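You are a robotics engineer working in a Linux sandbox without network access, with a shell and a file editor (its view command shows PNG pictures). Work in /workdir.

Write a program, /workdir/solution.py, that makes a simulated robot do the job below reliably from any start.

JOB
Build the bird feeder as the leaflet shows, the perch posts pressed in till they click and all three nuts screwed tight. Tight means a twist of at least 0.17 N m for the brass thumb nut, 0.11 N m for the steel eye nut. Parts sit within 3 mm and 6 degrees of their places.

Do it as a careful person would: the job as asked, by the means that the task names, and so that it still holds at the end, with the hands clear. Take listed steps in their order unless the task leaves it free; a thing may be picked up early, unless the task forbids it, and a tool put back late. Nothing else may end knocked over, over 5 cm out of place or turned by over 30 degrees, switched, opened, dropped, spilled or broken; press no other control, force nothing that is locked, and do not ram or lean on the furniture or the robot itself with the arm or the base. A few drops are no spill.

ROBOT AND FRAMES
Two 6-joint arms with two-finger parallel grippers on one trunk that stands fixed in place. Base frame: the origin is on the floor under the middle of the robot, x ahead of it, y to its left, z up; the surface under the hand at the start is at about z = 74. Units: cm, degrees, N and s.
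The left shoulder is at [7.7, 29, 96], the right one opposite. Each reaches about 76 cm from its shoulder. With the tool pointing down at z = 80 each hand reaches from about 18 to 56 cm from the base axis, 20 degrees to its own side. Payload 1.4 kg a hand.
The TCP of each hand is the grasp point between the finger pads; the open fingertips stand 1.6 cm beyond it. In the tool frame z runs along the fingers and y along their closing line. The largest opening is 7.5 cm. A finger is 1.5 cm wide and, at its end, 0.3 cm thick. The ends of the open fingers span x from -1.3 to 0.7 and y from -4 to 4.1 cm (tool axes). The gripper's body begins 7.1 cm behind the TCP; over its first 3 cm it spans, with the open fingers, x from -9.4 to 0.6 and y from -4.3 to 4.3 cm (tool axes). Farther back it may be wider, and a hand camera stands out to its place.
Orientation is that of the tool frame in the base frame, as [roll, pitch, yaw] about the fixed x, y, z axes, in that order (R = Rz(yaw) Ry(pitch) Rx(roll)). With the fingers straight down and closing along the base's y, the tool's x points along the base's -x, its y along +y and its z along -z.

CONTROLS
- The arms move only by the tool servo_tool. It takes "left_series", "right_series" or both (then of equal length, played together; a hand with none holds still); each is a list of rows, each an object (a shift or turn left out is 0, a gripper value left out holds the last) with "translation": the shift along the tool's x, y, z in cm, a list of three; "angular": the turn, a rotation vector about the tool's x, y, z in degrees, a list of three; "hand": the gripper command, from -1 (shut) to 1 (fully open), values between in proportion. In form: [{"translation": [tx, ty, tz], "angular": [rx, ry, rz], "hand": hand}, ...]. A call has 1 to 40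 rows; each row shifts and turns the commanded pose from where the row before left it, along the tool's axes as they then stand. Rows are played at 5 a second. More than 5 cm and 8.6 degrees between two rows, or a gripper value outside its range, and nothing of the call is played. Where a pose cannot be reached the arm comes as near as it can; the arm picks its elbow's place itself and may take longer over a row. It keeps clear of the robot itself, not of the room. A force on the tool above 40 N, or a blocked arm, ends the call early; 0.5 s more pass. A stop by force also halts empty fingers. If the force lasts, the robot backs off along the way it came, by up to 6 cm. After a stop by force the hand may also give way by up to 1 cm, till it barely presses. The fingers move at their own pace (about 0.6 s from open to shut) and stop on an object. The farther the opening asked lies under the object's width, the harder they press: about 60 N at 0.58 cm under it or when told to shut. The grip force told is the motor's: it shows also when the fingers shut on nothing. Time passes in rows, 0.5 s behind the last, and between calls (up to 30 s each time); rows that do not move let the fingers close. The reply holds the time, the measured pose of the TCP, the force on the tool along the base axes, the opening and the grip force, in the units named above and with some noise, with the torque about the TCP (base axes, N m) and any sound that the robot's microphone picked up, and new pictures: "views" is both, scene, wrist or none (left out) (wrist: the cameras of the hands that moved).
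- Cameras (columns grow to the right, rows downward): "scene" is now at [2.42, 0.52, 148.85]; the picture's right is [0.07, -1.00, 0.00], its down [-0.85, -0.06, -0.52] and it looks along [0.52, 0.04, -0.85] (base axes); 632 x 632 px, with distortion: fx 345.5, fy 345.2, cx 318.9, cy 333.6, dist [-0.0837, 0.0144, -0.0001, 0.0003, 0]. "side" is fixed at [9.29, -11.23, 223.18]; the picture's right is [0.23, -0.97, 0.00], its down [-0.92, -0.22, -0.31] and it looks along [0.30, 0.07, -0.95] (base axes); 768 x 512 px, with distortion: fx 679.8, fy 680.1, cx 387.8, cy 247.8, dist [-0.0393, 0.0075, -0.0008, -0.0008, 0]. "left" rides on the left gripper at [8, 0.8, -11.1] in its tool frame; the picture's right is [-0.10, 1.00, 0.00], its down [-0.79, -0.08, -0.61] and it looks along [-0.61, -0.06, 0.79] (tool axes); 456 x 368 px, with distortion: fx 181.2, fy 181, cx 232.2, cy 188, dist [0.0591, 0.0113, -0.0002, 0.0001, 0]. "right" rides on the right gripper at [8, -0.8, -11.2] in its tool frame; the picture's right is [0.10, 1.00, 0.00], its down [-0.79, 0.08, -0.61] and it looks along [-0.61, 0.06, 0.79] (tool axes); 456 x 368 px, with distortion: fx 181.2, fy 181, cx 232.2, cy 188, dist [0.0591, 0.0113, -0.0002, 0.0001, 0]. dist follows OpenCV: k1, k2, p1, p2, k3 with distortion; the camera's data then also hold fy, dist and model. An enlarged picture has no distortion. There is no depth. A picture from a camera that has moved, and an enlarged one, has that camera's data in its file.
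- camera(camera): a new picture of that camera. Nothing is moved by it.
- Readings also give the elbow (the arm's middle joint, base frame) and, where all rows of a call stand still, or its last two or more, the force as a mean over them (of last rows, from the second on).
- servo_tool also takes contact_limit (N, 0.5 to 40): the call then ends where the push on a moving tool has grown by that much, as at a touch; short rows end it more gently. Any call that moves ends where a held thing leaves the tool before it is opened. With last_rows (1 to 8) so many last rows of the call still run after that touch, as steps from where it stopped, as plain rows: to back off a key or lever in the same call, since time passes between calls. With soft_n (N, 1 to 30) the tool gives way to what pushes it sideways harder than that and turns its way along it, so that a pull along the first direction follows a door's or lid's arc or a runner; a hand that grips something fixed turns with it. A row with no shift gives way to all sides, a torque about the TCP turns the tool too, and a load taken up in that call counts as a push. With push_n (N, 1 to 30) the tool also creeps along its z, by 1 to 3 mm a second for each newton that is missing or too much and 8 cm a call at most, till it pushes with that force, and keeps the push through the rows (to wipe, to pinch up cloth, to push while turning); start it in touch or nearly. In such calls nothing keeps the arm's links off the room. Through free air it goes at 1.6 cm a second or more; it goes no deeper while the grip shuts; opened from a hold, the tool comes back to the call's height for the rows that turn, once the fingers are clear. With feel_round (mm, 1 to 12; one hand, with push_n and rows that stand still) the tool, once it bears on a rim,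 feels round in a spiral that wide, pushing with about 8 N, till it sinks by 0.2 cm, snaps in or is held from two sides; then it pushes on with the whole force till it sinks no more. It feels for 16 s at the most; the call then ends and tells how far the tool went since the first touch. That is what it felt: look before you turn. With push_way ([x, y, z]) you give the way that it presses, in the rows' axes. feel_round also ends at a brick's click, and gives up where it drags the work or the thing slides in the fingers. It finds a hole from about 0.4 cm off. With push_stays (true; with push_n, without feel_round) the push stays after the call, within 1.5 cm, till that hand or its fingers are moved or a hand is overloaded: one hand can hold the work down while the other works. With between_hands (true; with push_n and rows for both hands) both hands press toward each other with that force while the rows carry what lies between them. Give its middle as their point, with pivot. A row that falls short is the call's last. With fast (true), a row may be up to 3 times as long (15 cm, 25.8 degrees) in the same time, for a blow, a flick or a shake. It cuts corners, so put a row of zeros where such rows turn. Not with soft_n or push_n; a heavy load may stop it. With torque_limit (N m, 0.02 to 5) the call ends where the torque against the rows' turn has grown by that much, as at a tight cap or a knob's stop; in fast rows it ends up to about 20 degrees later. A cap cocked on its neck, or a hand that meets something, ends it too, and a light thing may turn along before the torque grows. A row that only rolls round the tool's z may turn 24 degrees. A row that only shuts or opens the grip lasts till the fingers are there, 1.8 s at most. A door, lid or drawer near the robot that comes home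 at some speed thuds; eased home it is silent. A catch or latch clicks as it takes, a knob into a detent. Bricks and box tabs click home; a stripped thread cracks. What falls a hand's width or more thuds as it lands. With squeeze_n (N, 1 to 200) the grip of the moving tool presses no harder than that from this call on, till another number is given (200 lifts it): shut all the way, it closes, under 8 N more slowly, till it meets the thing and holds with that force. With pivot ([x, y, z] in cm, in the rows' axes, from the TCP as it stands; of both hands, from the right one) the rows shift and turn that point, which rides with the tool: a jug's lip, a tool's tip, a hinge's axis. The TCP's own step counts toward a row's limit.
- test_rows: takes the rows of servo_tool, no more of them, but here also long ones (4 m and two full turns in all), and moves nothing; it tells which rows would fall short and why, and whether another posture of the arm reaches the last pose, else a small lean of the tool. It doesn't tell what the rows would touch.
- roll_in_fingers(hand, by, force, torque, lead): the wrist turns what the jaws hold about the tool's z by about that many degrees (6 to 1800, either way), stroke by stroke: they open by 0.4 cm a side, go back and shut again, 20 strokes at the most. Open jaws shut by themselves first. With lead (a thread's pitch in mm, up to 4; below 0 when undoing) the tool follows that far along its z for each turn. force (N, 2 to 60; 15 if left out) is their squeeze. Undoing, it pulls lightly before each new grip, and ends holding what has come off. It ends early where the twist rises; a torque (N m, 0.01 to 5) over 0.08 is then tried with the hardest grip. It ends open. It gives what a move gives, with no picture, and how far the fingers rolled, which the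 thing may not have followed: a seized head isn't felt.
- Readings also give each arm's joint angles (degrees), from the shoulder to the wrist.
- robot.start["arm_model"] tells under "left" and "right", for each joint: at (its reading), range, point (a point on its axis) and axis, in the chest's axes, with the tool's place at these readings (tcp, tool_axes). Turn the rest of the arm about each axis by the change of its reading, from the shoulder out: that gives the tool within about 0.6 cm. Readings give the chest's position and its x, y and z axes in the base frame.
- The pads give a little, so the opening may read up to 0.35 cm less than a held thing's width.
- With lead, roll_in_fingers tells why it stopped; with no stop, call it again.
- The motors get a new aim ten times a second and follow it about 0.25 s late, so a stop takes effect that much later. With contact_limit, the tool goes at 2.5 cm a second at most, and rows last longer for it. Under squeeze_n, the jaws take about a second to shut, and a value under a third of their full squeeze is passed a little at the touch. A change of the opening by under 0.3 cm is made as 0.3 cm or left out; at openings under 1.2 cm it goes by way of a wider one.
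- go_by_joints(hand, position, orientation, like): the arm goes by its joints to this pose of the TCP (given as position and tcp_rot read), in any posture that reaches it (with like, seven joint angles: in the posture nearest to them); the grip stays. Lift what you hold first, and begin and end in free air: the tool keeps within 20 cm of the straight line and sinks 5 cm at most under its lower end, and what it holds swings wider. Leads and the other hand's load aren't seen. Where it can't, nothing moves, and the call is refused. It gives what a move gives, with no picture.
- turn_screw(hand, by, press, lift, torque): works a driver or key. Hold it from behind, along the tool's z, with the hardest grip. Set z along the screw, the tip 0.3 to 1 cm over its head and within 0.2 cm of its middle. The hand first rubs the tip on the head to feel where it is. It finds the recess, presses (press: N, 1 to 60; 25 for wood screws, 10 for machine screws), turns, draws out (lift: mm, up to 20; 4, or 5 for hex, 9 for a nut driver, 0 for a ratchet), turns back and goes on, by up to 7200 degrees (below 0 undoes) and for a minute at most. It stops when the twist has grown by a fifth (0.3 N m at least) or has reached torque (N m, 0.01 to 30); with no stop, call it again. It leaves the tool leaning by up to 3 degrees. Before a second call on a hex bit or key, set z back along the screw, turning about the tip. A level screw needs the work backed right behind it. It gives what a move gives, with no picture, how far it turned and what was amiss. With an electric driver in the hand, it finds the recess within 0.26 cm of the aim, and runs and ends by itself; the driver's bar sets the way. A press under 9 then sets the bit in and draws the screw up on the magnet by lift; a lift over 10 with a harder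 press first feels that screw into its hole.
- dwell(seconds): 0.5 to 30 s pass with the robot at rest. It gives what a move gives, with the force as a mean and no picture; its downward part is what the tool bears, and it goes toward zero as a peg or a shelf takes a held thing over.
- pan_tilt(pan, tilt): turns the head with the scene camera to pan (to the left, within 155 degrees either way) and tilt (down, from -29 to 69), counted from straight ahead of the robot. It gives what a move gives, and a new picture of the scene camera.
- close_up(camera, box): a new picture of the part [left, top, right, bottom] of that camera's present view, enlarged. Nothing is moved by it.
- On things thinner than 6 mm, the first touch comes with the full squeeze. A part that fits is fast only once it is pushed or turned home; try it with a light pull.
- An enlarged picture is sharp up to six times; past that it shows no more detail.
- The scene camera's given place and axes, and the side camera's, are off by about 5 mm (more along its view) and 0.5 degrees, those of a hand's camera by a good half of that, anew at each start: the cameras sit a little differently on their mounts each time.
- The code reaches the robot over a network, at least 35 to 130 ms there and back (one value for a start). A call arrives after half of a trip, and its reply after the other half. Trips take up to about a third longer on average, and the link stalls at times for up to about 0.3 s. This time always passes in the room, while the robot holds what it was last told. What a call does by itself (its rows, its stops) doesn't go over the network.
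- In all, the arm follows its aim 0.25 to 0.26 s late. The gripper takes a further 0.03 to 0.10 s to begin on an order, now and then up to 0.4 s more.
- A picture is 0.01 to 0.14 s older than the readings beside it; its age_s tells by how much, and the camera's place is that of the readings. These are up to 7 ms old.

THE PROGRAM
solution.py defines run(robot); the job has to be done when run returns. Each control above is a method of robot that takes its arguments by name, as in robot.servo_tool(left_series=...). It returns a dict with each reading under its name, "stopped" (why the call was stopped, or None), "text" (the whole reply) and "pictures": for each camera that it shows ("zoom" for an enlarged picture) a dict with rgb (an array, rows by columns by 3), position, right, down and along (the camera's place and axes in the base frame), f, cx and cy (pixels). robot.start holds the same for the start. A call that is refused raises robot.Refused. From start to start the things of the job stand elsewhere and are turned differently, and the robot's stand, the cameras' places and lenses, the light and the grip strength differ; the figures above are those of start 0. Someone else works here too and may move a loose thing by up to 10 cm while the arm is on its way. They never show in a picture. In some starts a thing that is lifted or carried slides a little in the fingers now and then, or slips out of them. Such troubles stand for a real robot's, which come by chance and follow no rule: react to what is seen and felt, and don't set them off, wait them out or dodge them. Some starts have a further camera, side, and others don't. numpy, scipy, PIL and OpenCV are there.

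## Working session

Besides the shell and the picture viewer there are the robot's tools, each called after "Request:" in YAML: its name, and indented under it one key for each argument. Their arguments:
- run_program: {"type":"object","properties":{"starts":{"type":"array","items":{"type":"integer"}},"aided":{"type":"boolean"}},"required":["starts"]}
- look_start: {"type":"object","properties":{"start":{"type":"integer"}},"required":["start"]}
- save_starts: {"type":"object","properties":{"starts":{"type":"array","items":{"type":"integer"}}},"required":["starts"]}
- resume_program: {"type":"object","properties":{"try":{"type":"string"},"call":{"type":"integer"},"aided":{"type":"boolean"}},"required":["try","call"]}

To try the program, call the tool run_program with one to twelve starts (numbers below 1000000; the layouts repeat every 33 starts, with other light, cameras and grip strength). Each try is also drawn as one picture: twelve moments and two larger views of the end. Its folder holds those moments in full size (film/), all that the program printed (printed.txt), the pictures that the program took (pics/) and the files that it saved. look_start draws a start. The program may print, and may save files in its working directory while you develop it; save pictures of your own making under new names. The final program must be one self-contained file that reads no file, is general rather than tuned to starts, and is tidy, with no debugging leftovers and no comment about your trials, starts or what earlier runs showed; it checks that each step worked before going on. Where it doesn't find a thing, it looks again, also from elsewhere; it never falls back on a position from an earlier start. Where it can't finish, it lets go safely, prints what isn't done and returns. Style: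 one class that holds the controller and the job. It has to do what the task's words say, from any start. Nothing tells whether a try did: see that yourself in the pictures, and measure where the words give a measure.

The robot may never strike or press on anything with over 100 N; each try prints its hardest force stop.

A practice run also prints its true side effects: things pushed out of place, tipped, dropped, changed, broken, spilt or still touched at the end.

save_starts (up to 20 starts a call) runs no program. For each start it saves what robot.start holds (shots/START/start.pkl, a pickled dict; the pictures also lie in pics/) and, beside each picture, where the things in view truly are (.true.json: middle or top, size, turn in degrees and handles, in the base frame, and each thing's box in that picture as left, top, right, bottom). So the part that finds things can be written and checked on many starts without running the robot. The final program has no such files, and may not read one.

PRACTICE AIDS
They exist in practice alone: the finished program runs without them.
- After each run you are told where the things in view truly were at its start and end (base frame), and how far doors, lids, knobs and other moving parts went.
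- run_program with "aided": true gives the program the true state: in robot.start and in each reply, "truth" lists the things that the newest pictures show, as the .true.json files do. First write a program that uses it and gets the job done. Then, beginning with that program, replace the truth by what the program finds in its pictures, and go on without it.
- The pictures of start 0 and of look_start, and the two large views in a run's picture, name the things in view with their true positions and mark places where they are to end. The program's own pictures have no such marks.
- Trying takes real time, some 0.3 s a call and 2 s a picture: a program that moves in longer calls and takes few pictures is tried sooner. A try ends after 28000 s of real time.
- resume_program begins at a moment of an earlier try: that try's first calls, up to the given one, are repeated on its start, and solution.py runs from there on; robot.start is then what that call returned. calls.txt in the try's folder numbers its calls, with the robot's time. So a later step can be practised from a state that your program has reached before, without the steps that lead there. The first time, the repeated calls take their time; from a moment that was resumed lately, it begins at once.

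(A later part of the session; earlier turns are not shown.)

Request:
run_program:
  starts: [177,153,113,123,137,69,70,73,74,75,79,81]

```text
start 177: the program ran to its end; ended at 357 s after 351 calls; force stops 0; side effects: none; picture: runs/048_start177/film.png
truly, at the start (base frame, cm): feeder floor middle [66.7, 10.4, 82.5], turned 92.0 degrees; seed wedge middle [47.4, 22.5, 75.8], turned -8.0 degrees; steel seed pan middle [46.0, 7.5, 74.9], turned 7.0 degrees; blue water cup middle [41.0, -28.1, 75.5], turned 178.0 degrees; perch rail middle [49.1, 38.3, 74.5], turned -97.0 degrees; hopper end middle [68.6, -11.2, 80.8], turned -89.0 degrees; clear hopper pane middle [66.0, -21.8, 78.4], turned -89.0 degrees; steel seed pan middle [47.2, -15.6, 74.9], turned 80.0 degrees; blue water cup middle [55.4, -36.4, 75.5], turned -92.0 degrees; perch rail middle [53.7, 39.5, 74.5], turned -90.0 degrees; hopper end middle [69.0, -32.3, 80.8], turned 91.0 degrees; clear hopper pane middle [71.6, -21.7, 78.4], turned -89.0 degrees; green feeder roof middle [64.4, 47.2, 76.7], turned 89.0 degrees; hanger bar middle [42.2, 40.2, 74.8], turned -101.0 degrees; green perch post middle [79.0, -38.6, 74.8], turned 162.0 degrees; green perch post middle [48.2, -6.2, 74.8], turned -178.0 degrees
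truly, at the end (base frame, cm): feeder floor middle [66.7, 10.4, 82.5], turned 92.0 degrees; seed wedge middle [40.8, 23.0, 75.8], turned 99.0 degrees; steel seed pan middle [67.0, 31.9, 74.9], turned 0.0 degrees; blue water cup middle [41.0, -28.1, 75.5], turned 178.0 degrees; perch rail middle [49.1, 38.3, 74.5], turned -97.0 degrees; hopper end middle [68.6, -11.2, 80.8], turned -89.0 degrees; clear hopper pane middle [66.0, -21.8, 78.4], turned -89.0 degrees; steel seed pan middle [47.2, -15.6, 74.9], turned 80.0 degrees; blue water cup middle [55.4, -36.4, 75.5], turned -92.0 degrees; perch rail middle [53.7, 39.5, 74.5], turned -90.0 degrees; hopper end middle [69.0, -32.3, 80.8], turned 91.0 degrees; clear hopper pane middle [71.6, -21.7, 78.4], turned -89.0 degrees; green feeder roof middle [64.4, 47.2, 76.7], turned 89.0 degrees; hanger bar middle [42.2, 40.2, 74.8], turned -101.0 degrees; green perch post middle [79.0, -38.6, 74.8], turned 162.0 degrees; green perch post middle [39.5, -17.8, 76.0], turned 102.0 degrees

start 153: the program ran to its end; ended at 1656 s after 1335 calls; force stops 0; side effects: none; picture: runs/048_start153/film.png
truly, at the start (base frame, cm): feeder floor middle [46.8, 8.6, 82.5], turned 98.0 degrees; seed wedge middle [26.5, 16.3, 75.8], turned -88.0 degrees; steel seed pan middle [28.4, 1.2, 74.9], turned -111.0 degrees; blue water cup middle [41.7, -39.4, 75.5], turned 176.0 degrees; perch rail middle [43.9, 40.7, 74.5], turned -91.0 degrees; hopper end middle [51.6, -12.1, 80.8], turned -89.0 degrees; clear hopper pane middle [49.0, -22.7, 78.4], turned -89.0 degrees; steel seed pan middle [24.5, -21.2, 74.9], turned 100.0 degrees; blue water cup middle [32.9, -21.6, 75.5], turned -115.0 degrees;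 perch rail middle [34.9, 37.8, 74.5], turned -90.0 degrees; hopper end middle [51.9, -33.3, 80.8], turned 91.0 degrees; clear hopper pane middle [54.6, -22.6, 78.4], turned -89.0 degrees; green feeder roof middle [62.1, 47.9, 76.7], turned -51.0 degrees; hanger bar middle [28.0, 47.3, 74.8], turned 80.0 degrees; green perch post middle [35.6, -34.7, 74.8], turned -45.0 degrees; green perch post middle [60.9, -2.6, 74.8], turned 71.0 degrees
truly, at the end (base frame, cm): feeder floor middle [35.8, 6.2, 82.5], turned 97.0 degrees; seed wedge middle [35.8, 6.3, 76.8], turned -83.0 degrees; steel seed pan middle [40.7, 6.8, 75.9], turned -83.0 degrees; blue water cup middle [34.4, 17.9, 76.5], turned -118.0 degrees; perch rail middle [27.7, 5.3, 78.3], turned -83.0 degrees; hopper end middle [35.0, 13.6, 81.2], turned -83.0 degrees; clear hopper pane middle [39.2, 6.7, 81.8], turned 97.0 degrees; steel seed pan middle [30.9, 5.6, 75.9], turned 97.0 degrees; blue water cup middle [37.2, -5.5, 76.5], turned -138.0 degrees; perch rail middle [43.9, 7.2, 78.3], turned -83.0 degrees; hopper end middle [36.7, -1.1, 81.2], turned 97.0 degrees; clear hopper pane middle [32.6, 5.7, 81.8], turned 97.0 degrees; green feeder roof middle [35.8, 6.2, 86.5], turned 97.0 degrees; hanger bar middle [35.8, 6.3, 90.1], turned -84.0 degrees; green perch post middle [26.5, 15.2, 77.1], turned 105.0 degrees; green perch post middle [42.8, 17.1, 77.1], turned 68.0 degrees

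start 113: the program ran to its end; ended at 1491 s after 1266 calls; force stops 0; side effects: none; picture: runs/048_start113/film.png
truly, at the start (base frame, cm): feeder floor middle [49.3, 1.9, 82.5], turned -88.0 degrees; seed wedge middle [33.5, 9.5, 75.8], turned 92.0 degrees; steel seed pan middle [32.7, -5.1, 74.9], turned -94.0 degrees; blue water cup middle [50.3, -46.5, 75.5], turned 4.0 degrees; perch rail middle [38.0, 30.7, 74.5], turned -80.0 degrees; hopper end middle [59.4, -18.4, 80.8], turned -94.0 degrees; clear hopper pane middle [55.8, -28.7, 78.4], turned -94.0 degrees; steel seed pan middle [39.5, -24.1, 74.9], turned -95.0 degrees; blue water cup middle [38.8, -45.3, 75.5], turned -5.0 degrees; perch rail middle [44.2, 34.6, 74.5], turned -94.0 degrees; hopper end middle [57.7, -39.5, 80.8], turned 86.0 degrees; clear hopper pane middle [61.3, -29.2, 78.4], turned -94.0 degrees; green feeder roof middle [60.5, 37.7, 76.7], turned -12.0 degrees; hanger bar middle [30.3, 39.1, 74.8], turned -87.0 degrees; green perch post middle [32.3, -43.1, 74.8], turned -156.0 degrees; green perch post middle [66.8, 0.0, 74.8], turned 173.0 degrees
truly, at the end (base frame, cm): feeder floor middle [39.3, 2.8, 82.5], turned -88.0 degrees; seed wedge middle [39.4, 2.8, 76.8], turned 92.0 degrees; steel seed pan middle [34.3, 2.7, 75.9], turned -88.0 degrees; blue water cup middle [38.9, 14.5, 76.5], turned -84.0 degrees; perch rail middle [31.2, 2.5, 78.3], turned -88.0 degrees; hopper end middle [39.0, 10.2, 81.2], turned -87.0 degrees; clear hopper pane middle [35.8, 2.6, 81.8], turned -88.0 degrees; steel seed pan middle [44.3, 3.1, 75.9], turned -88.0 degrees; blue water cup middle [39.7, -9.0, 76.5], turned 73.0 degrees; perch rail middle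 [47.5, 3.1, 78.3], turned 92.0 degrees; hopper end middle [39.5, -4.6, 81.2], turned 92.0 degrees; clear hopper pane middle [42.6, 3.0, 81.8], turned -88.0 degrees; green feeder roof middle [39.3, 2.8, 86.5], turned -88.0 degrees; hanger bar middle [39.3, 2.8, 90.1], turned 92.0 degrees; green perch post middle [31.5, -7.5, 77.1], turned -74.0 degrees; green perch post middle [47.1, 13.1, 77.1], turned 68.0 degrees

start 123: the program ran to its end; ended at 1679 s after 1393 calls; force stops 0; side effects: none; picture: runs/048_start123/film.png
truly, at the start (base frame, cm): feeder floor middle [38.0, -7.0, 82.5], turned -90.0 degrees; seed wedge middle [24.4, 6.5, 75.8], turned -82.0 degrees; steel seed pan middle [21.6, -8.1, 74.9], turned 61.0 degrees; blue water cup middle [60.4, -53.5, 75.5], turned -42.0 degrees; perch rail middle [42.5, 31.2, 74.5], turned 85.0 degrees; hopper end middle [46.3, -28.8, 80.8], turned -85.0 degrees; clear hopper pane middle [44.4, -39.6, 78.4], turned -85.0 degrees; steel seed pan middle [29.7, -37.3, 74.9], turned -68.0 degrees; blue water cup middle [20.0, -41.9, 75.5], turned 22.0 degrees; perch rail middle [34.9, 23.0, 74.5], turned -88.0 degrees; hopper end middle [48.0, -50.0, 80.8], turned 95.0 degrees; clear hopper pane middle [50.0, -39.2, 78.4], turned -85.0 degrees; green feeder roof middle [59.3, 26.2, 76.7], turned 13.0 degrees; hanger bar middle [20.3, 28.4, 74.8], turned -100.0 degrees; green perch post middle [57.5, -37.2, 74.8], turned -83.0 degrees; green perch post middle [52.0, 0.5, 74.8], turned 28.0 degrees
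truly, at the end (base frame, cm): feeder floor middle [38.3, -6.8, 82.5], turned -90.0 degrees; seed wedge middle [38.4, -6.8, 76.8], turned -90.0 degrees; steel seed pan middle [43.2, -6.8, 75.9], turned 90.0 degrees; blue water cup middle [38.3, -18.6, 76.5], turned 49.0 degrees; perch rail middle [46.5, -6.8, 78.3], turned -90.0 degrees; hopper end middle [38.3, 0.6, 81.2], turned -90.0 degrees; clear hopper pane middle [35.0, -6.9, 81.8], turned 90.0 degrees; steel seed pan middle [33.5, -6.8, 75.9], turned 90.0 degrees; blue water cup middle [38.3, 4.9, 76.5], turned -170.0 degrees; perch rail middle [30.1, -6.8, 78.3], turned -90.0 degrees; hopper end middle [38.3, -14.2, 81.2], turned 90.0 degrees; clear hopper pane middle [41.8, -6.8, 81.8], turned 90.0 degrees; green feeder roof middle [38.3, -6.8, 86.5], turned -90.0 degrees; hanger bar middle [38.3, -6.8, 90.1], turned -90.0 degrees; green perch post middle [46.5, -16.8, 77.1], turned -74.0 degrees; green perch post middle [30.1, 3.2, 77.1], turned 51.0 degrees

start 137: the program ran to its end; ended at 2103 s after 1668 calls; force stops 0; side effects: none; picture: runs/048_start137/film.png
truly, at the start (base frame, cm): feeder floor middle [47.5, 5.5, 82.5], turned -94.0 degrees; seed wedge middle [32.3, 11.3, 75.8], turned -92.0 degrees; steel seed pan middle [31.8, -4.8, 74.9], turned -78.0 degrees; blue water cup middle [34.6, -15.7, 75.5], turned -123.0 degrees; perch rail middle [39.1, 35.9, 74.5], turned -86.0 degrees; hopper end middle [57.7, -18.2, 80.8], turned -90.0 degrees; clear hopper pane middle [54.9, -28.8, 78.4], turned -90.0 degrees; steel seed pan middle [40.1, -46.6, 74.9], turned -176.0 degrees; blue water cup middle [33.5, -25.7, 75.5], turned -39.0 degrees; perch rail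 middle [48.1, 39.1, 74.5], turned -86.0 degrees; hopper end middle [57.7, -39.4, 80.8], turned 90.0 degrees; clear hopper pane middle [60.5, -28.8, 78.4], turned -90.0 degrees; green feeder roof middle [59.9, 44.0, 76.7], turned 85.0 degrees; hanger bar middle [32.0, 29.9, 74.8], turned -83.0 degrees; green perch post middle [41.0, -26.3, 74.8], turned -9.0 degrees; green perch post middle [67.3, -11.3, 74.8], turned -8.0 degrees
truly, at the end (base frame, cm): feeder floor middle [41.7, 3.2, 82.5], turned -94.0 degrees; seed wedge middle [41.7, 3.2, 76.8], turned -94.0 degrees; steel seed pan middle [36.7, 3.4, 75.9], turned -94.0 degrees; blue water cup middle [42.5, 14.9, 76.5], turned -141.0 degrees; perch rail middle [33.6, 3.7, 78.3], turned -94.0 degrees; hopper end middle [42.2, 10.5, 81.2], turned -94.0 degrees; clear hopper pane middle [45.0, 2.9, 81.8], turned 86.0 degrees; steel seed pan middle [46.6, 2.8, 75.9], turned -94.0 degrees; blue water cup middle [40.9, -8.6, 76.5], turned -58.0 degrees; perch rail middle [49.9, 2.6, 78.3], turned 86.0 degrees; hopper end middle [41.2, -4.2, 81.2], turned 87.0 degrees; clear hopper pane middle [38.3, 3.3, 81.8], turned 86.0 degrees; green feeder roof middle [41.6, 3.2, 86.5], turned -94.0 degrees; hanger bar middle [41.6, 3.2, 90.1], turned 86.0 degrees; green perch post middle [34.2, 13.7, 77.1], turned -127.0 degrees; green perch post middle [50.6, 12.6, 77.1], turned 71.0 degrees

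start 69: the program ran to its end; ended at 1557 s after 1267 calls; force stops 0; side effects: none; picture: runs/048_start69/film.png
truly, at the start (base frame, cm): feeder floor middle [38.0, -2.0, 82.5], turned -90.0 degrees; seed wedge middle [22.9, 6.6, 75.8], turned -92.0 degrees; steel seed pan middle [20.8, -8.9, 74.9], turned -94.0 degrees; blue water cup middle [33.8, -44.0, 75.5], turned 1.0 degrees; perch rail middle [31.6, 34.5, 74.5], turned -90.0 degrees; hopper end middle [47.7, -23.2, 80.8], turned -90.0 degrees; clear hopper pane middle [44.9, -33.8, 78.4], turned -90.0 degrees; steel seed pan middle [20.4, -22.9, 74.9], turned -81.0 degrees; blue water cup middle [21.2, -36.3, 75.5], turned 123.0 degrees; perch rail middle [19.9, 28.1, 74.5], turned 89.0 degrees; hopper end middle [47.7, -44.4, 80.8], turned 90.0 degrees; clear hopper pane middle [50.5, -33.8, 78.4], turned -90.0 degrees; green feeder roof middle [44.7, 28.3, 76.7], turned -110.0 degrees; hanger bar middle [24.3, 32.7, 74.8], turned -94.0 degrees; green perch post middle [54.8, -12.0, 74.8], turned -178.0 degrees; green perch post middle [68.3, -26.3, 74.8], turned -52.0 degrees
truly, at the end (base frame, cm): feeder floor middle [37.8, -1.9, 82.5], turned -92.0 degrees; seed wedge middle [37.9, -2.0, 76.8], turned -92.0 degrees; steel seed pan middle [42.7, -1.9, 75.9], turned -92.0 degrees; blue water cup middle [37.5, -13.6, 76.5], turned -135.0 degrees; perch rail middle [46.1, -2.1, 78.3], turned 88.0 degrees; hopper end middle [38.0, 5.5, 81.2], turned -91.0 degrees; clear hopper pane middle [41.2, -1.9, 81.8], turned -91.0 degrees; steel seed pan middle [33.0, -1.8, 75.9], turned 88.0 degrees; blue water cup middle [38.2, 9.8, 76.5], turned -89.0 degrees; perch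 rail middle [29.7, -1.6, 78.3], turned -92.0 degrees; hopper end middle [37.6, -9.2, 81.2], turned 89.0 degrees; clear hopper pane middle [34.4, -1.8, 81.8], turned -91.0 degrees; green feeder roof middle [37.8, -1.9, 86.5], turned 88.0 degrees; hanger bar middle [37.9, -1.9, 90.1], turned -92.0 degrees; green perch post middle [29.9, 8.3, 77.1], turned -116.0 degrees; green perch post middle [46.3, 7.9, 77.1], turned -69.0 degrees

start 70: the program ran to its end; ended at 1617 s after 1325 calls; force stops 0; side effects: none; picture: runs/048_start70/film.png
truly, at the start (base frame, cm): feeder floor middle [48.5, 5.5, 82.5], turned -90.0 degrees; seed wedge middle [32.7, 12.3, 75.8], turned -112.0 degrees; steel seed pan middle [33.1, -6.2, 74.9], turned -102.0 degrees; blue water cup middle [42.5, -37.5, 75.5], turned 143.0 degrees; perch rail middle [38.4, 35.1, 74.5], turned -82.0 degrees; hopper end middle [56.9, -15.9, 80.8], turned -88.0 degrees; clear hopper pane middle [54.4, -26.6, 78.4], turned -88.0 degrees; steel seed pan middle [33.8, -21.1, 74.9], turned -87.0 degrees; blue water cup middle [32.8, -32.0, 75.5], turned -36.0 degrees; perch rail middle [45.4, 33.7, 74.5], turned -91.0 degrees; hopper end middle [57.6, -37.1, 80.8], turned 92.0 degrees; clear hopper pane middle [60.0, -26.4, 78.4], turned -88.0 degrees; green feeder roof middle [60.0, 38.3, 76.7], turned 94.0 degrees; hanger bar middle [31.7, 35.4, 74.8], turned -87.0 degrees; green perch post middle [66.2, 5.4, 74.8], turned -134.0 degrees; green perch post middle [35.9, -41.9, 74.8], turned 98.0 degrees
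truly, at the end (base frame, cm): feeder floor middle [41.0, 1.8, 82.5], turned -89.0 degrees; seed wedge middle [41.1, 1.9, 76.8], turned -89.0 degrees; steel seed pan middle [36.0, 1.6, 75.9], turned -89.0 degrees; blue water cup middle [40.7, 13.5, 76.5], turned 71.0 degrees; perch rail middle [32.9, 1.6, 78.3], turned -89.0 degrees; hopper end middle [40.8, 9.2, 81.2], turned -88.0 degrees; clear hopper pane middle [44.4, 2.0, 81.8], turned 91.0 degrees; steel seed pan middle [45.9, 1.9, 75.9], turned -89.0 degrees; blue water cup middle [41.3, -9.9, 76.5], turned -153.0 degrees; perch rail middle [49.2, 2.0, 78.3], turned 91.0 degrees; hopper end middle [41.2, -5.6, 81.2], turned 91.0 degrees; clear hopper pane middle [37.6, 1.7, 81.8], turned 91.0 degrees; green feeder roof middle [41.1, 1.7, 86.5], turned -89.0 degrees; hanger bar middle [41.1, 1.7, 90.1], turned -89.0 degrees; green perch post middle [49.0, 12.0, 77.1], turned 96.0 degrees; green perch post middle [33.0, -8.4, 77.1], turned -72.0 degrees

start 73: the program ran to its end; ended at 1590 s after 1281 calls; force stops 0; side effects: none; picture: runs/048_start73/film.png
truly, at the start (base frame, cm): feeder floor middle [37.4, 5.7, 82.5], turned -92.0 degrees; seed wedge middle [20.6, 12.2, 75.8], turned 81.0 degrees; steel seed pan middle [21.5, -1.7, 74.9], turned -97.0 degrees; blue water cup middle [19.8, -38.2, 75.5], turned 131.0 degrees; perch rail middle [29.6, 39.7, 74.5], turned -89.0 degrees; hopper end middle [47.4, -16.9, 80.8], turned -89.0 degrees; clear hopper pane middle [44.8, -27.6, 78.4], turned -89.0 degrees; steel seed pan middle [29.7, -21.6, 74.9], turned -77.0 degrees; blue water cup middle [28.0, -37.2, 75.5], turned -80.0 degrees; perch rail middle [33.8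, 37.4, 74.5], turned -87.0 degrees; hopper end middle [47.8, -38.1, 80.8], turned 91.0 degrees; clear hopper pane middle [50.4, -27.5, 78.4], turned -89.0 degrees; green feeder roof middle [51.9, 38.2, 76.7], turned 167.0 degrees; hanger bar middle [19.9, 34.7, 74.8], turned -80.0 degrees; green perch post middle [50.3, 4.7, 74.8], turned -137.0 degrees; green perch post middle [57.5, -46.3, 74.8], turned 18.0 degrees
truly, at the end (base frame, cm): feeder floor middle [37.4, 5.7, 82.5], turned -93.0 degrees; seed wedge middle [37.4, 5.7, 76.8], turned 88.0 degrees; steel seed pan middle [42.3, 5.6, 75.9], turned -93.0 degrees; blue water cup middle [36.7, -6.0, 76.5], turned 99.0 degrees; perch rail middle [29.2, 6.2, 78.3], turned -93.0 degrees; hopper end middle [37.7, 13.2, 81.2], turned -93.0 degrees; clear hopper pane middle [40.7, 5.7, 81.8], turned -92.0 degrees; steel seed pan middle [32.4, 6.0, 75.9], turned -93.0 degrees; blue water cup middle [37.9, 17.6, 76.5], turned 172.0 degrees; perch rail middle [45.6, 5.4, 78.3], turned 87.0 degrees; hopper end middle [37.0, -1.6, 81.2], turned 87.0 degrees; clear hopper pane middle [34.0, 6.1, 81.8], turned 87.0 degrees; green feeder roof middle [37.3, 5.8, 86.5], turned 87.0 degrees; hanger bar middle [37.4, 5.7, 90.1], turned -93.0 degrees; green perch post middle [29.7, 16.2, 77.1], turned -110.0 degrees; green perch post middle [45.1, -4.7, 77.1], turned -141.0 degrees

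start 74: the program ran to its end; ended at 2878 s after 2089 calls; force stops 0; side effects: none; picture: runs/048_start74/film.png
truly, at the start (base frame, cm): feeder floor middle [42.5, 3.3, 82.5], turned -92.0 degrees; seed wedge middle [28.0, 10.3, 75.8], turned -86.0 degrees; steel seed pan middle [28.4, -21.2, 74.9], turned -83.0 degrees; blue water cup middle [62.6, -37.9, 75.5], turned -53.0 degrees; perch rail middle [33.9, 35.2, 74.5], turned -88.0 degrees; hopper end middle [51.8, -17.8, 80.8], turned -91.0 degrees; clear hopper pane middle [48.9, -28.4, 78.4], turned -91.0 degrees; steel seed pan middle [47.9, -48.7, 74.9], turned -139.0 degrees; blue water cup middle [35.8, -30.5, 75.5], turned 6.0 degrees; perch rail middle [38.7, 34.5, 74.5], turned -90.0 degrees; hopper end middle [51.5, -39.0, 80.8], turned 89.0 degrees; clear hopper pane middle [54.5, -28.5, 78.4], turned -91.0 degrees; green feeder roof middle [53.0, 30.3, 76.7], turned -171.0 degrees; hanger bar middle [26.4, 31.6, 74.8], turned -103.0 degrees; green perch post middle [29.8, -36.0, 74.8], turned 13.0 degrees; green perch post middle [28.0, -1.5, 74.8], turned 91.0 degrees
truly, at the end (base frame, cm): feeder floor middle [41.7, 4.6, 82.5], turned -88.0 degrees; seed wedge middle [41.7, 4.7, 76.8], turned -88.0 degrees; steel seed pan middle [36.8, 4.5, 75.9], turned -89.0 degrees; blue water cup middle [41.3, 16.5, 76.5], turned 114.0 degrees; perch rail middle [33.5, 4.4, 78.3], turned -88.0 degrees; hopper end middle [41.4, 12.0, 81.2], turned -88.0 degrees; clear hopper pane middle [45.0, 4.7, 81.8], turned -88.0 degrees; steel seed pan middle [46.6, 4.8, 75.9], turned -88.0 degrees; blue water cup middle [42.1, -7.1, 76.5], turned -125.0 degrees; perch rail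 middle [49.9, 4.9, 78.3], turned 92.0 degrees; hopper end middle [42.0, -2.8, 81.2], turned 92.0 degrees; clear hopper pane middle [38.3, 4.5, 81.8], turned -88.0 degrees; green feeder roof middle [41.7, 4.6, 86.6], turned 92.0 degrees; hanger bar middle [41.7, 4.6, 90.1], turned 92.0 degrees; green perch post middle [33.8, -5.6, 77.1], turned 102.0 degrees; green perch post middle [33.2, 14.4, 77.1], turned -125.0 degrees

start 75: the program ran to its end; ended at 1692 s after 1442 calls; force stops 0; side effects: none; picture: runs/048_start75/film.png
truly, at the start (base frame, cm): feeder floor middle [48.6, 10.4, 82.5], turned -89.0 degrees; seed wedge middle [32.8, 15.2, 75.8], turned 101.0 degrees; steel seed pan middle [32.0, -1.6, 74.9], turned 97.0 degrees; blue water cup middle [31.6, -27.4, 75.5], turned -45.0 degrees; perch rail middle [29.0, 41.9, 74.5], turned 86.0 degrees; hopper end middle [56.4, -10.8, 80.8], turned -89.0 degrees; clear hopper pane middle [53.8, -21.4, 78.4], turned -89.0 degrees; steel seed pan middle [30.1, -15.3, 74.9], turned -91.0 degrees; blue water cup middle [35.7, -43.1, 75.5], turned -118.0 degrees; perch rail middle [46.2, 40.1, 74.5], turned -81.0 degrees; hopper end middle [56.9, -32.0, 80.8], turned 91.0 degrees; clear hopper pane middle [59.4, -21.3, 78.4], turned -89.0 degrees; green feeder roof middle [64.4, 45.0, 76.7], turned -4.0 degrees; hanger bar middle [34.5, 47.4, 74.8], turned -95.0 degrees; green perch post middle [66.0, -8.4, 74.8], turned 177.0 degrees; green perch post middle [36.6, -18.3, 74.8], turned 65.0 degrees
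truly, at the end (base frame, cm): feeder floor middle [38.6, 5.9, 82.5], turned -89.0 degrees; seed wedge middle [38.6, 5.9, 76.8], turned 91.0 degrees; steel seed pan middle [43.5, 5.8, 75.9], turned 91.0 degrees; blue water cup middle [38.8, -6.0, 76.5], turned -14.0 degrees; perch rail middle [46.9, 5.9, 78.3], turned -89.0 degrees; hopper end middle [38.6, 13.2, 81.2], turned -89.0 degrees; clear hopper pane middle [42.1, 5.9, 81.8], turned -89.0 degrees; steel seed pan middle [33.8, 5.8, 75.9], turned -89.0 degrees; blue water cup middle [38.5, 17.6, 76.5], turned 79.0 degrees; perch rail middle [30.5, 5.7, 78.3], turned -89.0 degrees; hopper end middle [38.8, -1.6, 81.2], turned 91.0 degrees; clear hopper pane middle [35.3, 5.8, 81.8], turned -89.0 degrees; green feeder roof middle [38.7, 5.8, 86.5], turned -90.0 degrees; hanger bar middle [38.7, 5.9, 90.1], turned 90.0 degrees; green perch post middle [47.0, -4.0, 77.1], turned 157.0 degrees; green perch post middle [30.3, 15.8, 77.1], turned 101.0 degrees

start 79: the program ran to its end; ended at 1787 s after 1430 calls; force stops 0; side effects: none; picture: runs/048_start79/film.png
truly, at the start (base frame, cm): feeder floor middle [47.0, -0.3, 82.5], turned -99.0 degrees; seed wedge middle [26.9, 8.9, 75.8], turned 10.0 degrees; steel seed pan middle [29.8, -7.6, 74.9], turned -87.0 degrees; blue water cup middle [67.7, -40.9, 75.5], turned -136.0 degrees; perch rail middle [32.1, 29.9, 74.5], turned -87.0 degrees; hopper end middle [53.2, -21.4, 80.8], turned -89.0 degrees; clear hopper pane middle [50.6, -32.1, 78.4], turned -89.0 degrees; steel seed pan middle [30.6, -23.7, 74.9], turned -164.0 degrees; blue water cup middle [22.4, -43.1, 75.5], turned -142.0 degrees; perch rail middle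 [45.6, 33.7, 74.5], turned -100.0 degrees; hopper end middle [53.6, -42.6, 80.8], turned 91.0 degrees; clear hopper pane middle [56.2, -32.0, 78.4], turned -89.0 degrees; green feeder roof middle [67.0, 36.4, 76.7], turned 151.0 degrees; hanger bar middle [25.9, 23.6, 74.8], turned 101.0 degrees; green perch post middle [29.3, -47.0, 74.8], turned 123.0 degrees; green perch post middle [22.3, -32.2, 74.8], turned 59.0 degrees
truly, at the end (base frame, cm): feeder floor middle [39.4, 0.8, 82.5], turned -99.0 degrees; seed wedge middle [39.5, 0.8, 76.8], turned 81.0 degrees; steel seed pan middle [34.5, 1.5, 75.9], turned -99.0 degrees; blue water cup middle [41.2, 12.4, 76.5], turned -9.0 degrees; perch rail middle [31.3, 2.1, 78.3], turned -99.0 degrees; hopper end middle [40.5, 8.1, 81.2], turned -99.0 degrees; clear hopper pane middle [42.8, 0.4, 81.8], turned -98.0 degrees; steel seed pan middle [44.3, 0.1, 75.9], turned -99.0 degrees; blue water cup middle [37.6, -10.8, 76.5], turned 104.0 degrees; perch rail middle [47.5, -0.5, 78.3], turned 81.0 degrees; hopper end middle [38.3, -6.5, 81.2], turned 81.0 degrees; clear hopper pane middle [36.1, 1.3, 81.8], turned 82.0 degrees; green feeder roof middle [39.4, 0.8, 86.5], turned 81.0 degrees; hanger bar middle [39.4, 0.7, 90.1], turned 81.0 degrees; green perch post middle [32.9, 11.9, 77.1], turned 64.0 degrees; green perch post middle [49.1, 9.4, 77.1], turned 63.0 degrees

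start 81: the program ran to its end; ended at 920 s after 786 calls; force stops 0; side effects: gr seed pan1 is still touched; picture: runs/048_start81/film.png
truly, at the start (base frame, cm): feeder floor middle [50.4, 4.2, 82.5], turned -88.0 degrees; seed wedge middle [32.3, 15.2, 75.8], turned 53.0 degrees; steel seed pan middle [31.3, -5.2, 74.9], turned 81.0 degrees; blue water cup middle [43.3, -50.9, 75.5], turned 104.0 degrees; perch rail middle [38.5, 34.5, 74.5], turned -90.0 degrees; hopper end middle [57.0, -18.6, 80.8], turned -92.0 degrees; clear hopper pane middle [53.9, -29.1, 78.4], turned -92.0 degrees; steel seed pan middle [38.3, -19.6, 74.9], turned 94.0 degrees; blue water cup middle [30.1, -32.9, 75.5], turned -168.0 degrees; perch rail middle [45.7, 37.8, 74.5], turned 90.0 degrees; hopper end middle [56.4, -39.8, 80.8], turned 88.0 degrees; clear hopper pane middle [59.5, -29.3, 78.4], turned -92.0 degrees; green feeder roof middle [60.4, 39.9, 76.7], turned 175.0 degrees; hanger bar middle [32.5, 35.8, 74.8], turned -79.0 degrees; green perch post middle [72.8, -29.6, 74.8], turned -109.0 degrees; green perch post middle [40.7, -45.4, 74.8], turned -1.0 degrees
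truly, at the end (base frame, cm): feeder floor middle [50.8, 8.2, 82.5], turned -87.0 degrees; seed wedge middle [50.7, 8.2, 76.8], turned -88.0 degrees; steel seed pan middle [45.8, 7.9, 75.9], turned 93.0 degrees; blue water cup middle [43.3, -50.9, 75.5], turned 104.0 degrees; perch rail middle [38.5, 34.5, 74.5], turned -90.0 degrees; hopper end middle [57.0, -18.6, 80.8], turned -92.0 degrees; clear hopper pane middle [53.9, -29.1, 78.4], turned -92.0 degrees; steel seed pan middle [-6.6, 49.5, 83.5], turned -59.0 degrees; blue water cup middle [30.1, -32.9, 75.5], turned -168.0 degrees; perch rail middle [45.7, 37.8, 74.5], turned 90.0 degrees; hopper end middle [56.4, -39.8, 80.8], turned 88.0 degrees; clear hopper pane middle [59.5, -29.3, 78.4], turned -92.0 degrees; green feeder roof middle [60.4, 39.9, 76.7], turned 175.0 degrees; hanger bar middle [32.5, 35.8, 74.8], turned -79.0 degrees; green perch post middle [72.8, -29.6, 74.8], turned -109.0 degrees; green perch post middle [40.7, -45.4, 74.8], turned -1.0 degrees
```

```bash
cd /workdir; for d in runs/048_start*; do echo "${d:5}: $(grep -c ' SETBACK ' $d/out.txt) $(grep '^#.* SETBACK ' $d/out.txt | sed 's/^#\([0-9]*\) [0-9]*s SETBACK //; s/ \[(.*//; s/stopped in row [0-9]* (\([a-z]*\) hand): the force on the tool passed its limit at \([0-9]*\).*/F\2/' | cut -c1-48 | uniq -c | awk '{n=$1; $1=""; printf "%s%s;", $0, (n>1? " x" n:"")}' | cut -c1-400) built=$(grep -c 'is built' $d/out.txt)"; done
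```

```text
048_start113: 0  built=1
048_start123: 2  a part slipped out of the fingers x2; built=1
048_start137: 2  post 4 sits badly in the fingers x2; built=1
048_start153: 1  thumb 2 is not where it was; built=1
048_start177: 8  wedge cannot be brought to its place x2; there is no place to put wedge x6; built=0
048_start69: 0  built=1
048_start70: 1  the fingers missed post 2; built=1
048_start73: 2  a part slipped out of the fingers; out of reach; built=1
048_start74: 14  post 4 is not where it was; a part slipped out of the fingers; thumb 1 sits badly in the fingers x3; a part slipped out of the fingers; no thumb is to be seen x8; built=0
048_start75: 2  rail 1 has been moved; a part slipped out of the fingers; built=1
048_start79: 0  built=1
048_start81: 8  a part slipped out of the fingers; pan 2 does not go in x2; pan 2 has turned in the fingers; pan 2 does not go in x3; pan 2 sits badly in the fingers; built=0
```

```bash
cd /workdir; grep "SETBACK\|missing\|confirm\|MOVE\|rake\|way \|drag \|relay\|in hand\|put \|None$" runs/048_start177/out.txt | grep "^#\|^miss" | sed -n '22,70p' | cut -c1-210; echo; grep "SETBACK\|missing\|confirm\|MOVE\|rake\|way \|drag \|relay\|in hand\|put " runs/048_start81/out.txt | grep "^#\|^miss" | sed -n '23,70p' | cut -c1-170
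```

```text
#31 5s confirm pan 2 [0.34 0.71 0.19 0.71] needs 0.46 colour 0.74 part 1.00
#32 5s confirm bar [0.81] needs 0.36 colour 0.98 part 1.00
#33 5s confirm eye [0.65 0.42 0.41 0.31] needs 0.45 colour 0.88 part 1.00
missing ['leaflet', 'post 4']
#46 39s MOVE wedge left table cost 10.0 w3.9 tilt 0 slant 0 to [41. 23. 74.] grasp at [-0.1   0.    1.85]
#58 55s in hand [ 0.09 -0.   -0.03 -1.08  0.39 -0.03]
#63 61s put [-0.03 -0.04 -0.02 -0.    0.    0.  ] [-1.5, 0.2, 2.3]
#67 65s MOVE wedge left table cost 10.8 w3.9 tilt 30 slant 0 to [ 40. -18.  74.] grasp at [-0.49  0.    1.99]
#79 75s in hand [0.04 0.01 0.04 0.02 0.09 0.01]
#85 84s put [-0.08 -0.06 -0.15  0.01  0.    0.  ] [-1.8, 1.8, 1.1]
#89 87s MOVE wedge right table cost 10.7 w3.9 tilt 25 slant 0 to [42. 16. 74.] grasp at [ 0.43 -0.    2.03]
#101 110s in hand [ 0.02 -0.01  0.08 -0.4   0.5   0.12]
#106 118s put [ 0.06 -0.06  0.   -0.01 -0.    0.  ] [0.7, 0.5, 3.5]
#110 121s MOVE wedge left table cost 10.6 w3.9 tilt 0 slant 0 to [48. 16. 74.] grasp at [-0.1   0.    1.85]
#110 121s SETBACK wedge cannot be brought to its place [('install', 3096)]
#124 134s confirm post 4 [0.25 0.27 0.31 0.31] needs 0.45 colour 0.80 part 1.00
#125 134s confirm post 4 [0.27 0.3  0.23 0.25] needs 0.47 colour 0.27 part 1.00
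missing ['leaflet', 'post 4']
#126 134s MOVE wedge left table cost 10.2 w3.9 tilt 10 slant 0 to [40. 23. 74.] grasp at [-0.19  0.    1.83]
#137 155s in hand [-0.09  0.01 -0.05  0.27  0.23 -0.21]
#142 165s put [-0.06 -0.08  0.03  0.   -0.   -0.  ] [-0.9, -0.4, 5.1]
#146 169s MOVE wedge left table cost 10.8 w3.9 tilt 5 slant 0 to [49. 17. 74.] grasp at [ 0.06 -0.    1.86]
#158 183s in hand [-0.01  0.01  0.01  0.35  0.32 -0.14]
#163 190s put [-0.06 -0.01  0.02 -0.    0.   -0.  ] [-1.3, 0.7, 3.9]
#167 193s MOVE wedge left table cost 10.0 w3.9 tilt 10 slant 0 to [41. 23. 74.] grasp at [ 0.19 -0.    1.83]
#180 204s in hand [ 0.13  0.   -0.09 -0.76  0.26  0.2 ]
#185 211s put [ 0.12 -0.06  0.02 -0.   -0.   -0.  ] [-0.8, -0.3, 2.8]
#189 216s MOVE wedge left table cost 10.9 w3.9 tilt 5 slant 0 to [49. 17. 74.] grasp at [-0.14  0.    1.84]
#189 216s SETBACK wedge cannot be brought to its place [('install', 3096)]
#203 226s confirm wedge [0.66 0.63] needs 0.68 colour 0.33 part 1.00
#204 226s confirm wedge [0.35 0.31 0.18 0.2  0.37 0.37 0.24 0.4 ] needs 0.68 colour 0.48 part 1.00
#205 226s confirm wedge [0.45 0.14 0.45 0.15 0.38 0.21 0.34 0.21] needs 0.68 colour 0.22 part 0.88
#206 226s confirm wedge [0.41 0.66 0.37 0.25 0.54 0.63 0.31 0.34] needs 0.68 colour 0.33 part 1.00
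#207 226s confirm wedge [0.39 0.29 0.3  0.34 0.38 0.34 0.34 0.31] needs 0.68 colour 0.64 part 1.00
#208 226s confirm wedge [0.34 0.36 0.26 0.45 0.36 0.39 0.4  0.39] needs 0.68 colour 0.22 part 0.88
#209 226s confirm wedge [0.54 0.62 0.39 0.53 0.39 0.54 0.46 0.41] needs 0.68 colour 0.01 part 1.00
#210 226s confirm wedge [0.55 0.68 0.39 0.35 0.56 0.66 0.41 0.4 ] needs 0.68 colour 0.01 part 1.00
#211 226s confirm wedge [0.7  0.58 0.49 0.42 0.68 0.53 0.46 0.52] needs 0.68 colour 0.01 part 1.00
#212 226s confirm wedge [0.66 0.63] needs 0.39 colour 0.33 part 1.00
#213 226s confirm post 4 [0.3  0.28 0.28 0.31] needs 0.45 colour 0.82 part 0.90
#214 226s confirm post 4 [0.24 0.37 0.42 0.29] needs 0.48 colour 0.43 part 1.00
missing ['leaflet', 'post 4']
#227 251s in hand [-0.02 -0.01  0.01  0.1   0.29  0.04]
#232 259s put [ 0.01  0.07 -0.06  0.01  0.    0.  ] [-0.5, 1.0, 2.7]
#249 286s in hand [ 0.03  0.    0.01  0.02 -0.37 -0.01]
#254 292s put [ 0.03 -0.1   0.01  0.   -0.   -0.  ] [-0.5, 1.3, 2.4]
#270 306s in hand [-0.02 -0.01  0.01 -0.09 -0.12 -0.17]
#275 313s put [-0.01 -0.    0.06  0.   -0.   -0.  ] [-1.2, 0.4, 2.3]
#279 317s SETBACK there is no place to put wedge [('install', 3080), ('bring_floor_in_reach', 2901), ('ease', 2884), ('drag', 2824), ('clear_lane', 2819), ('set_aside', 2865)]

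#32 6s confirm bar [0.78] needs 0.36 colour 0.82 part 1.00
#33 6s confirm eye [0.63 0.4  0.33 0.64] needs 0.43 colour 0.92 part 1.00
missing []
#46 41s drag floor [0. 4. 0.] ('floor', 'left', np.float64(2.2441583291438976))
#63 61s MOVE wedge left fit cost 4.8 w3.9 tilt 21 slant 0 to [50.87  8.67 75.22] grasp at [-2.14  0.    2.77]
#74 72s in hand [-0.06 -0.    0.02 -0.59  0.32  0.07]
#93 100s MOVE pan 1 left fit cost 1.8 w4.0 tilt 10 slant 0 to [46.01  8.38 75.09] grasp at [ 2.32 -0.    2.66]
#105 113s in hand [ 0.06 -0.    0.04 -0.16  0.1   0.29]
#122 129s MOVE pan 2 right table cost 3.6 w4.0 tilt 0 slant 0 to [34.  7. 74.] grasp at [-0.1   0.    1.95]
#134 152s in hand [ 0.05 -0.    0.05 -0.3  -0.07  0.25]
#139 160s put [ 0.01  0.   -0.14 -0.   -0.   -0.  ] [-1.3, -1.1, 4.1]
#143 163s MOVE pan 2 left fit cost 3.2 w4.0 tilt 35 slant 0 to [55.85  8.93 74.99] grasp at [-5.05  0.    2.73]
#156 188s in hand [-0.11 -0.01  0.06  0.06 -0.06 -0.55]
#158 191s SETBACK a part slipped out of the fingers [('install', 3091), ('carry_out', 2444), ('deliver', 2451), ('fit_in', 2599), ('bring_over', 2507), ('hover', 2188), (
#173 202s confirm pan 2 [0.29 0.78 0.43 0.78 0.26 0.73 0.38 0.73] needs 0.68 colour 0.72 part 1.00
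missing []
#173 202s MOVE pan 2 left fit cost 3.8 w4.0 tilt 35 slant 0 to [55.87  8.84 74.99] grasp at [-5.05  0.    2.73]
#184 219s in hand [-0.06 -0.01 -0.13 -0.27 -0.5   0.27]
#265 311s SETBACK pan 2 does not go in [('install', 3091), ('carry_out', 2444), ('deliver', 2451), ('fit_in', 2601), ('lead_in', 2564)]
missing []
#290 346s put [-0.12 -0.09 -0.33 -0.01  0.01  0.  ] [0.3, 1.3, 3.3]
#294 350s MOVE pan 2 left fit cost 3.7 w4.0 tilt 35 slant 0 to [55.98  8.74 74.99] grasp at [-5.05  0.    2.73]
#305 359s in hand [ 0.02 -0.01 -0.01 -0.09  0.26 -0.5 ]
#385 453s SETBACK pan 2 does not go in [('install', 3091), ('carry_out', 2444), ('deliver', 2451), ('fit_in', 2601), ('lead_in', 2564)]
missing []
#422 497s SETBACK pan 2 has turned in the fingers [('install', 3073), ('deliver', 2451), ('fit_in', 2601), ('lead_in', 2554)]
missing []
#445 532s put [-0.19  0.03 -0.65 -0.    0.01 -0.  ] [-0.4, 0.5, 6.9]
#449 535s MOVE pan 2 left fit cost 5.0 w4.0 tilt 35 slant 0 to [56.03  8.7  75.  ] grasp at [-5.05  0.    2.73]
#461 546s in hand [-0.09 -0.01  0.07 -0.02 -0.14 -0.35]
#539 637s SETBACK pan 2 does not go in [('install', 3091), ('carry_out', 2444), ('deliver', 2451), ('fit_in', 2601), ('lead_in', 2564)]
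missing []
#641 754s SETBACK pan 2 does not go in [('install', 3073), ('deliver', 2451), ('fit_in', 2601), ('lead_in', 2564)]
missing []
#666 788s put [-0.2  -0.05 -0.3  -0.01  0.01  0.  ] [-0.5, 0.1, 3.3]
#670 791s MOVE pan 2 left fit cost 4.5 w4.0 tilt 35 slant 0 to [56.13  8.68 75.01] grasp at [-5.05  0.    2.73]
#683 802s in hand [-0.1  -0.01  0.03  0.28 -0.2  -0.7 ]
#768 901s SETBACK pan 2 does not go in [('install', 3091), ('carry_out', 2444), ('deliver', 2451), ('fit_in', 2601), ('lead_in', 2564)]
missing []
#786 918s SETBACK pan 2 sits badly in the fingers [('install', 3073), ('deliver', 2450)]
```

```bash
cd /workdir && grep "SETBACK\|missing\|confirm\|MOVE\|rake\|way \|drag \|relay\|in hand\|put \|hub\|carry" runs/048_start74/out.txt | grep "^#\|^miss" | awk '/MOVE thumb/{f=1} f' | head -48 | cut -c1-200; ls runs/048_start74/survey*
```

```text
#892 1073s MOVE thumb 1 right fit cost 2.9 w2.5 tilt 15 slant 0 to [42.66 -4.29 90.11] grasp at [0.21 0.36 2.13]
#906 1094s hub 0.6952458741185579 0.40522405803574696
#907 1094s in hand [ 0.12 -0.01  0.04  0.22  0.02 -0.03]
#908 1094s carry thumb 1 zmax 96
#909 1097s SETBACK a part slipped out of the fingers [('install', 3091), ('carry_out', 2444), ('deliver', 2451), ('fit_in', 2597), ('start_nut', 2698), ('bring_over', 2507), ('hover', 2188), ('travel'
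#924 1104s confirm thumb 1 [0.7  0.58] needs 0.68 colour 0.40 part 1.00
missing []
#924 1104s MOVE thumb 1 right fit cost 2.9 w2.5 tilt 15 slant 0 to [42.67 -4.29 90.11] grasp at [0.   0.42 2.13]
#937 1121s hub 0.4815743725633956 0.7656329818654399
#938 1121s in hand [  -0.3    -0.02    2.92   -0.11 -178.87   -0.4 ]
#938 1121s SETBACK thumb 1 sits badly in the fingers [('install', 3091), ('carry_out', 2444), ('deliver', 2450)]
#940 1123s carry thumb 1 zmax 89
missing []
#950 1128s carry thumb 1 zmax 87
#955 1141s put [ 0.05 -0.04 -0.   -0.    0.   -0.  ] [-0.2, 0.4, 2.2]
#959 1144s MOVE thumb 1 right RELAY cost 5.4 w2.5 slant 0 grasp [ 0.04  0.17  0.98  0.03  0.1  -0.47]
#971 1158s hub 0.751129753344086 0.5279597131358242
#972 1158s in hand [ 0.09 -0.02 -0.05 -0.12  0.04  0.01]
#972 1158s SETBACK thumb 1 sits badly in the fingers [('install', 3091), ('carry_out', 2443), ('hand_over', 2325)]
#974 1162s carry thumb 1 zmax 89
missing []
#984 1168s SETBACK thumb 1 sits badly in the fingers [('install', 3072), ('hand_over', 2325)]
missing []
#994 1174s carry thumb 1 zmax 87
#999 1187s put [ 0.04  0.03 -0.02  0.   -0.    0.  ] [-2.1, 1.1, 12.3]
#1003 1191s MOVE thumb 1 right table cost 11.3 w2.5 tilt 15 slant 0 to [ 27.   -30.    75.38] grasp at [ 0.01  0.02 -0.47]
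#1015 1216s hub 0.7831903519007357 0.5221497250905475
#1016 1216s in hand [ 0.02 -0.01 -0.04  0.01 -0.29 -0.  ]
#1016 1216s carry thumb 1 zmax 80
#1021 1225s put [ 0.02 -0.03 -0.01  0.01 -0.   -0.  ] [-1.1, -0.3, 15.0]
#1025 1229s MOVE thumb 1 right RELAY cost 5.0 w2.5 slant 0 grasp [-0.   -0.17  0.98 -0.   -0.11 -0.47]
#1036 1241s hub 0.7901426409633588 0.5112918615835863
#1037 1241s in hand [ 0.09 -0.01 -0.04 -0.05  0.17 -0.  ]
#1037 1241s relay 10.3 2.46 [[ 0.31  0.95  0.09]
#1037 1241s carry thumb 1 zmax 100
#1052 1270s hub 0.6621963023874675 0.49512327781755144
#1053 1270s in hand [ 0.03 -0.    0.06  0.12  0.11 -0.02]
#1054 1270s carry thumb 1 zmax 100
#1156 1396s SETBACK a part slipped out of the fingers [('install', 3091), ('carry_out', 2444), ('deliver', 2451), ('fit_in', 2597), ('start_nut', 2717), ('swing', 2685), ('play', 48), ('play', 1321)]
missing ['thumb 1']
#1170 1408s MOVE thumb 2 right fit cost 3.1 w2.5 tilt 15 slant 0 to [42.22 -2.84 90.11] grasp at [-0.21 -0.36  2.13]
#1182 1426s hub 0.6751198097526739 0.39940277837670946
#1183 1426s in hand [ 0.04 -0.    0.04  0.36  0.09 -0.09]
#1184 1426s carry thumb 2 zmax 96
missing ['thumb 1']
#1398 1732s SETBACK no thumb is to be seen [('install', 3078), ('hunt', 1626)]
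missing ['thumb 1']
missing ['thumb 1']
runs/048_start74/survey1170.jpg
runs/048_start74/survey1321.jpg
runs/048_start74/survey1411.jpg
runs/048_start74/survey1420.jpg
runs/048_start74/survey1510.jpg
runs/048_start74/survey1519.jpg
runs/048_start74/survey1609.jpg
runs/048_start74/survey1618.jpg
runs/048_start74/survey1709.jpg
runs/048_start74/survey1718.jpg
runs/048_start74/survey1807.jpg
runs/048_start74/survey1816.jpg
runs/048_start74/survey1906.jpg
runs/048_start74/survey1915.jpg
runs/048_start74/survey2004.jpg
runs/048_start74/survey2013.jpg
runs/048_start74/survey33.jpg
runs/048_start74/survey383.jpg
runs/048_start74/survey924.jpg
runs/048_start74/survey950.jpg
runs/048_start74/survey984.jpg
runs/048_start74/survey994.jpg
```

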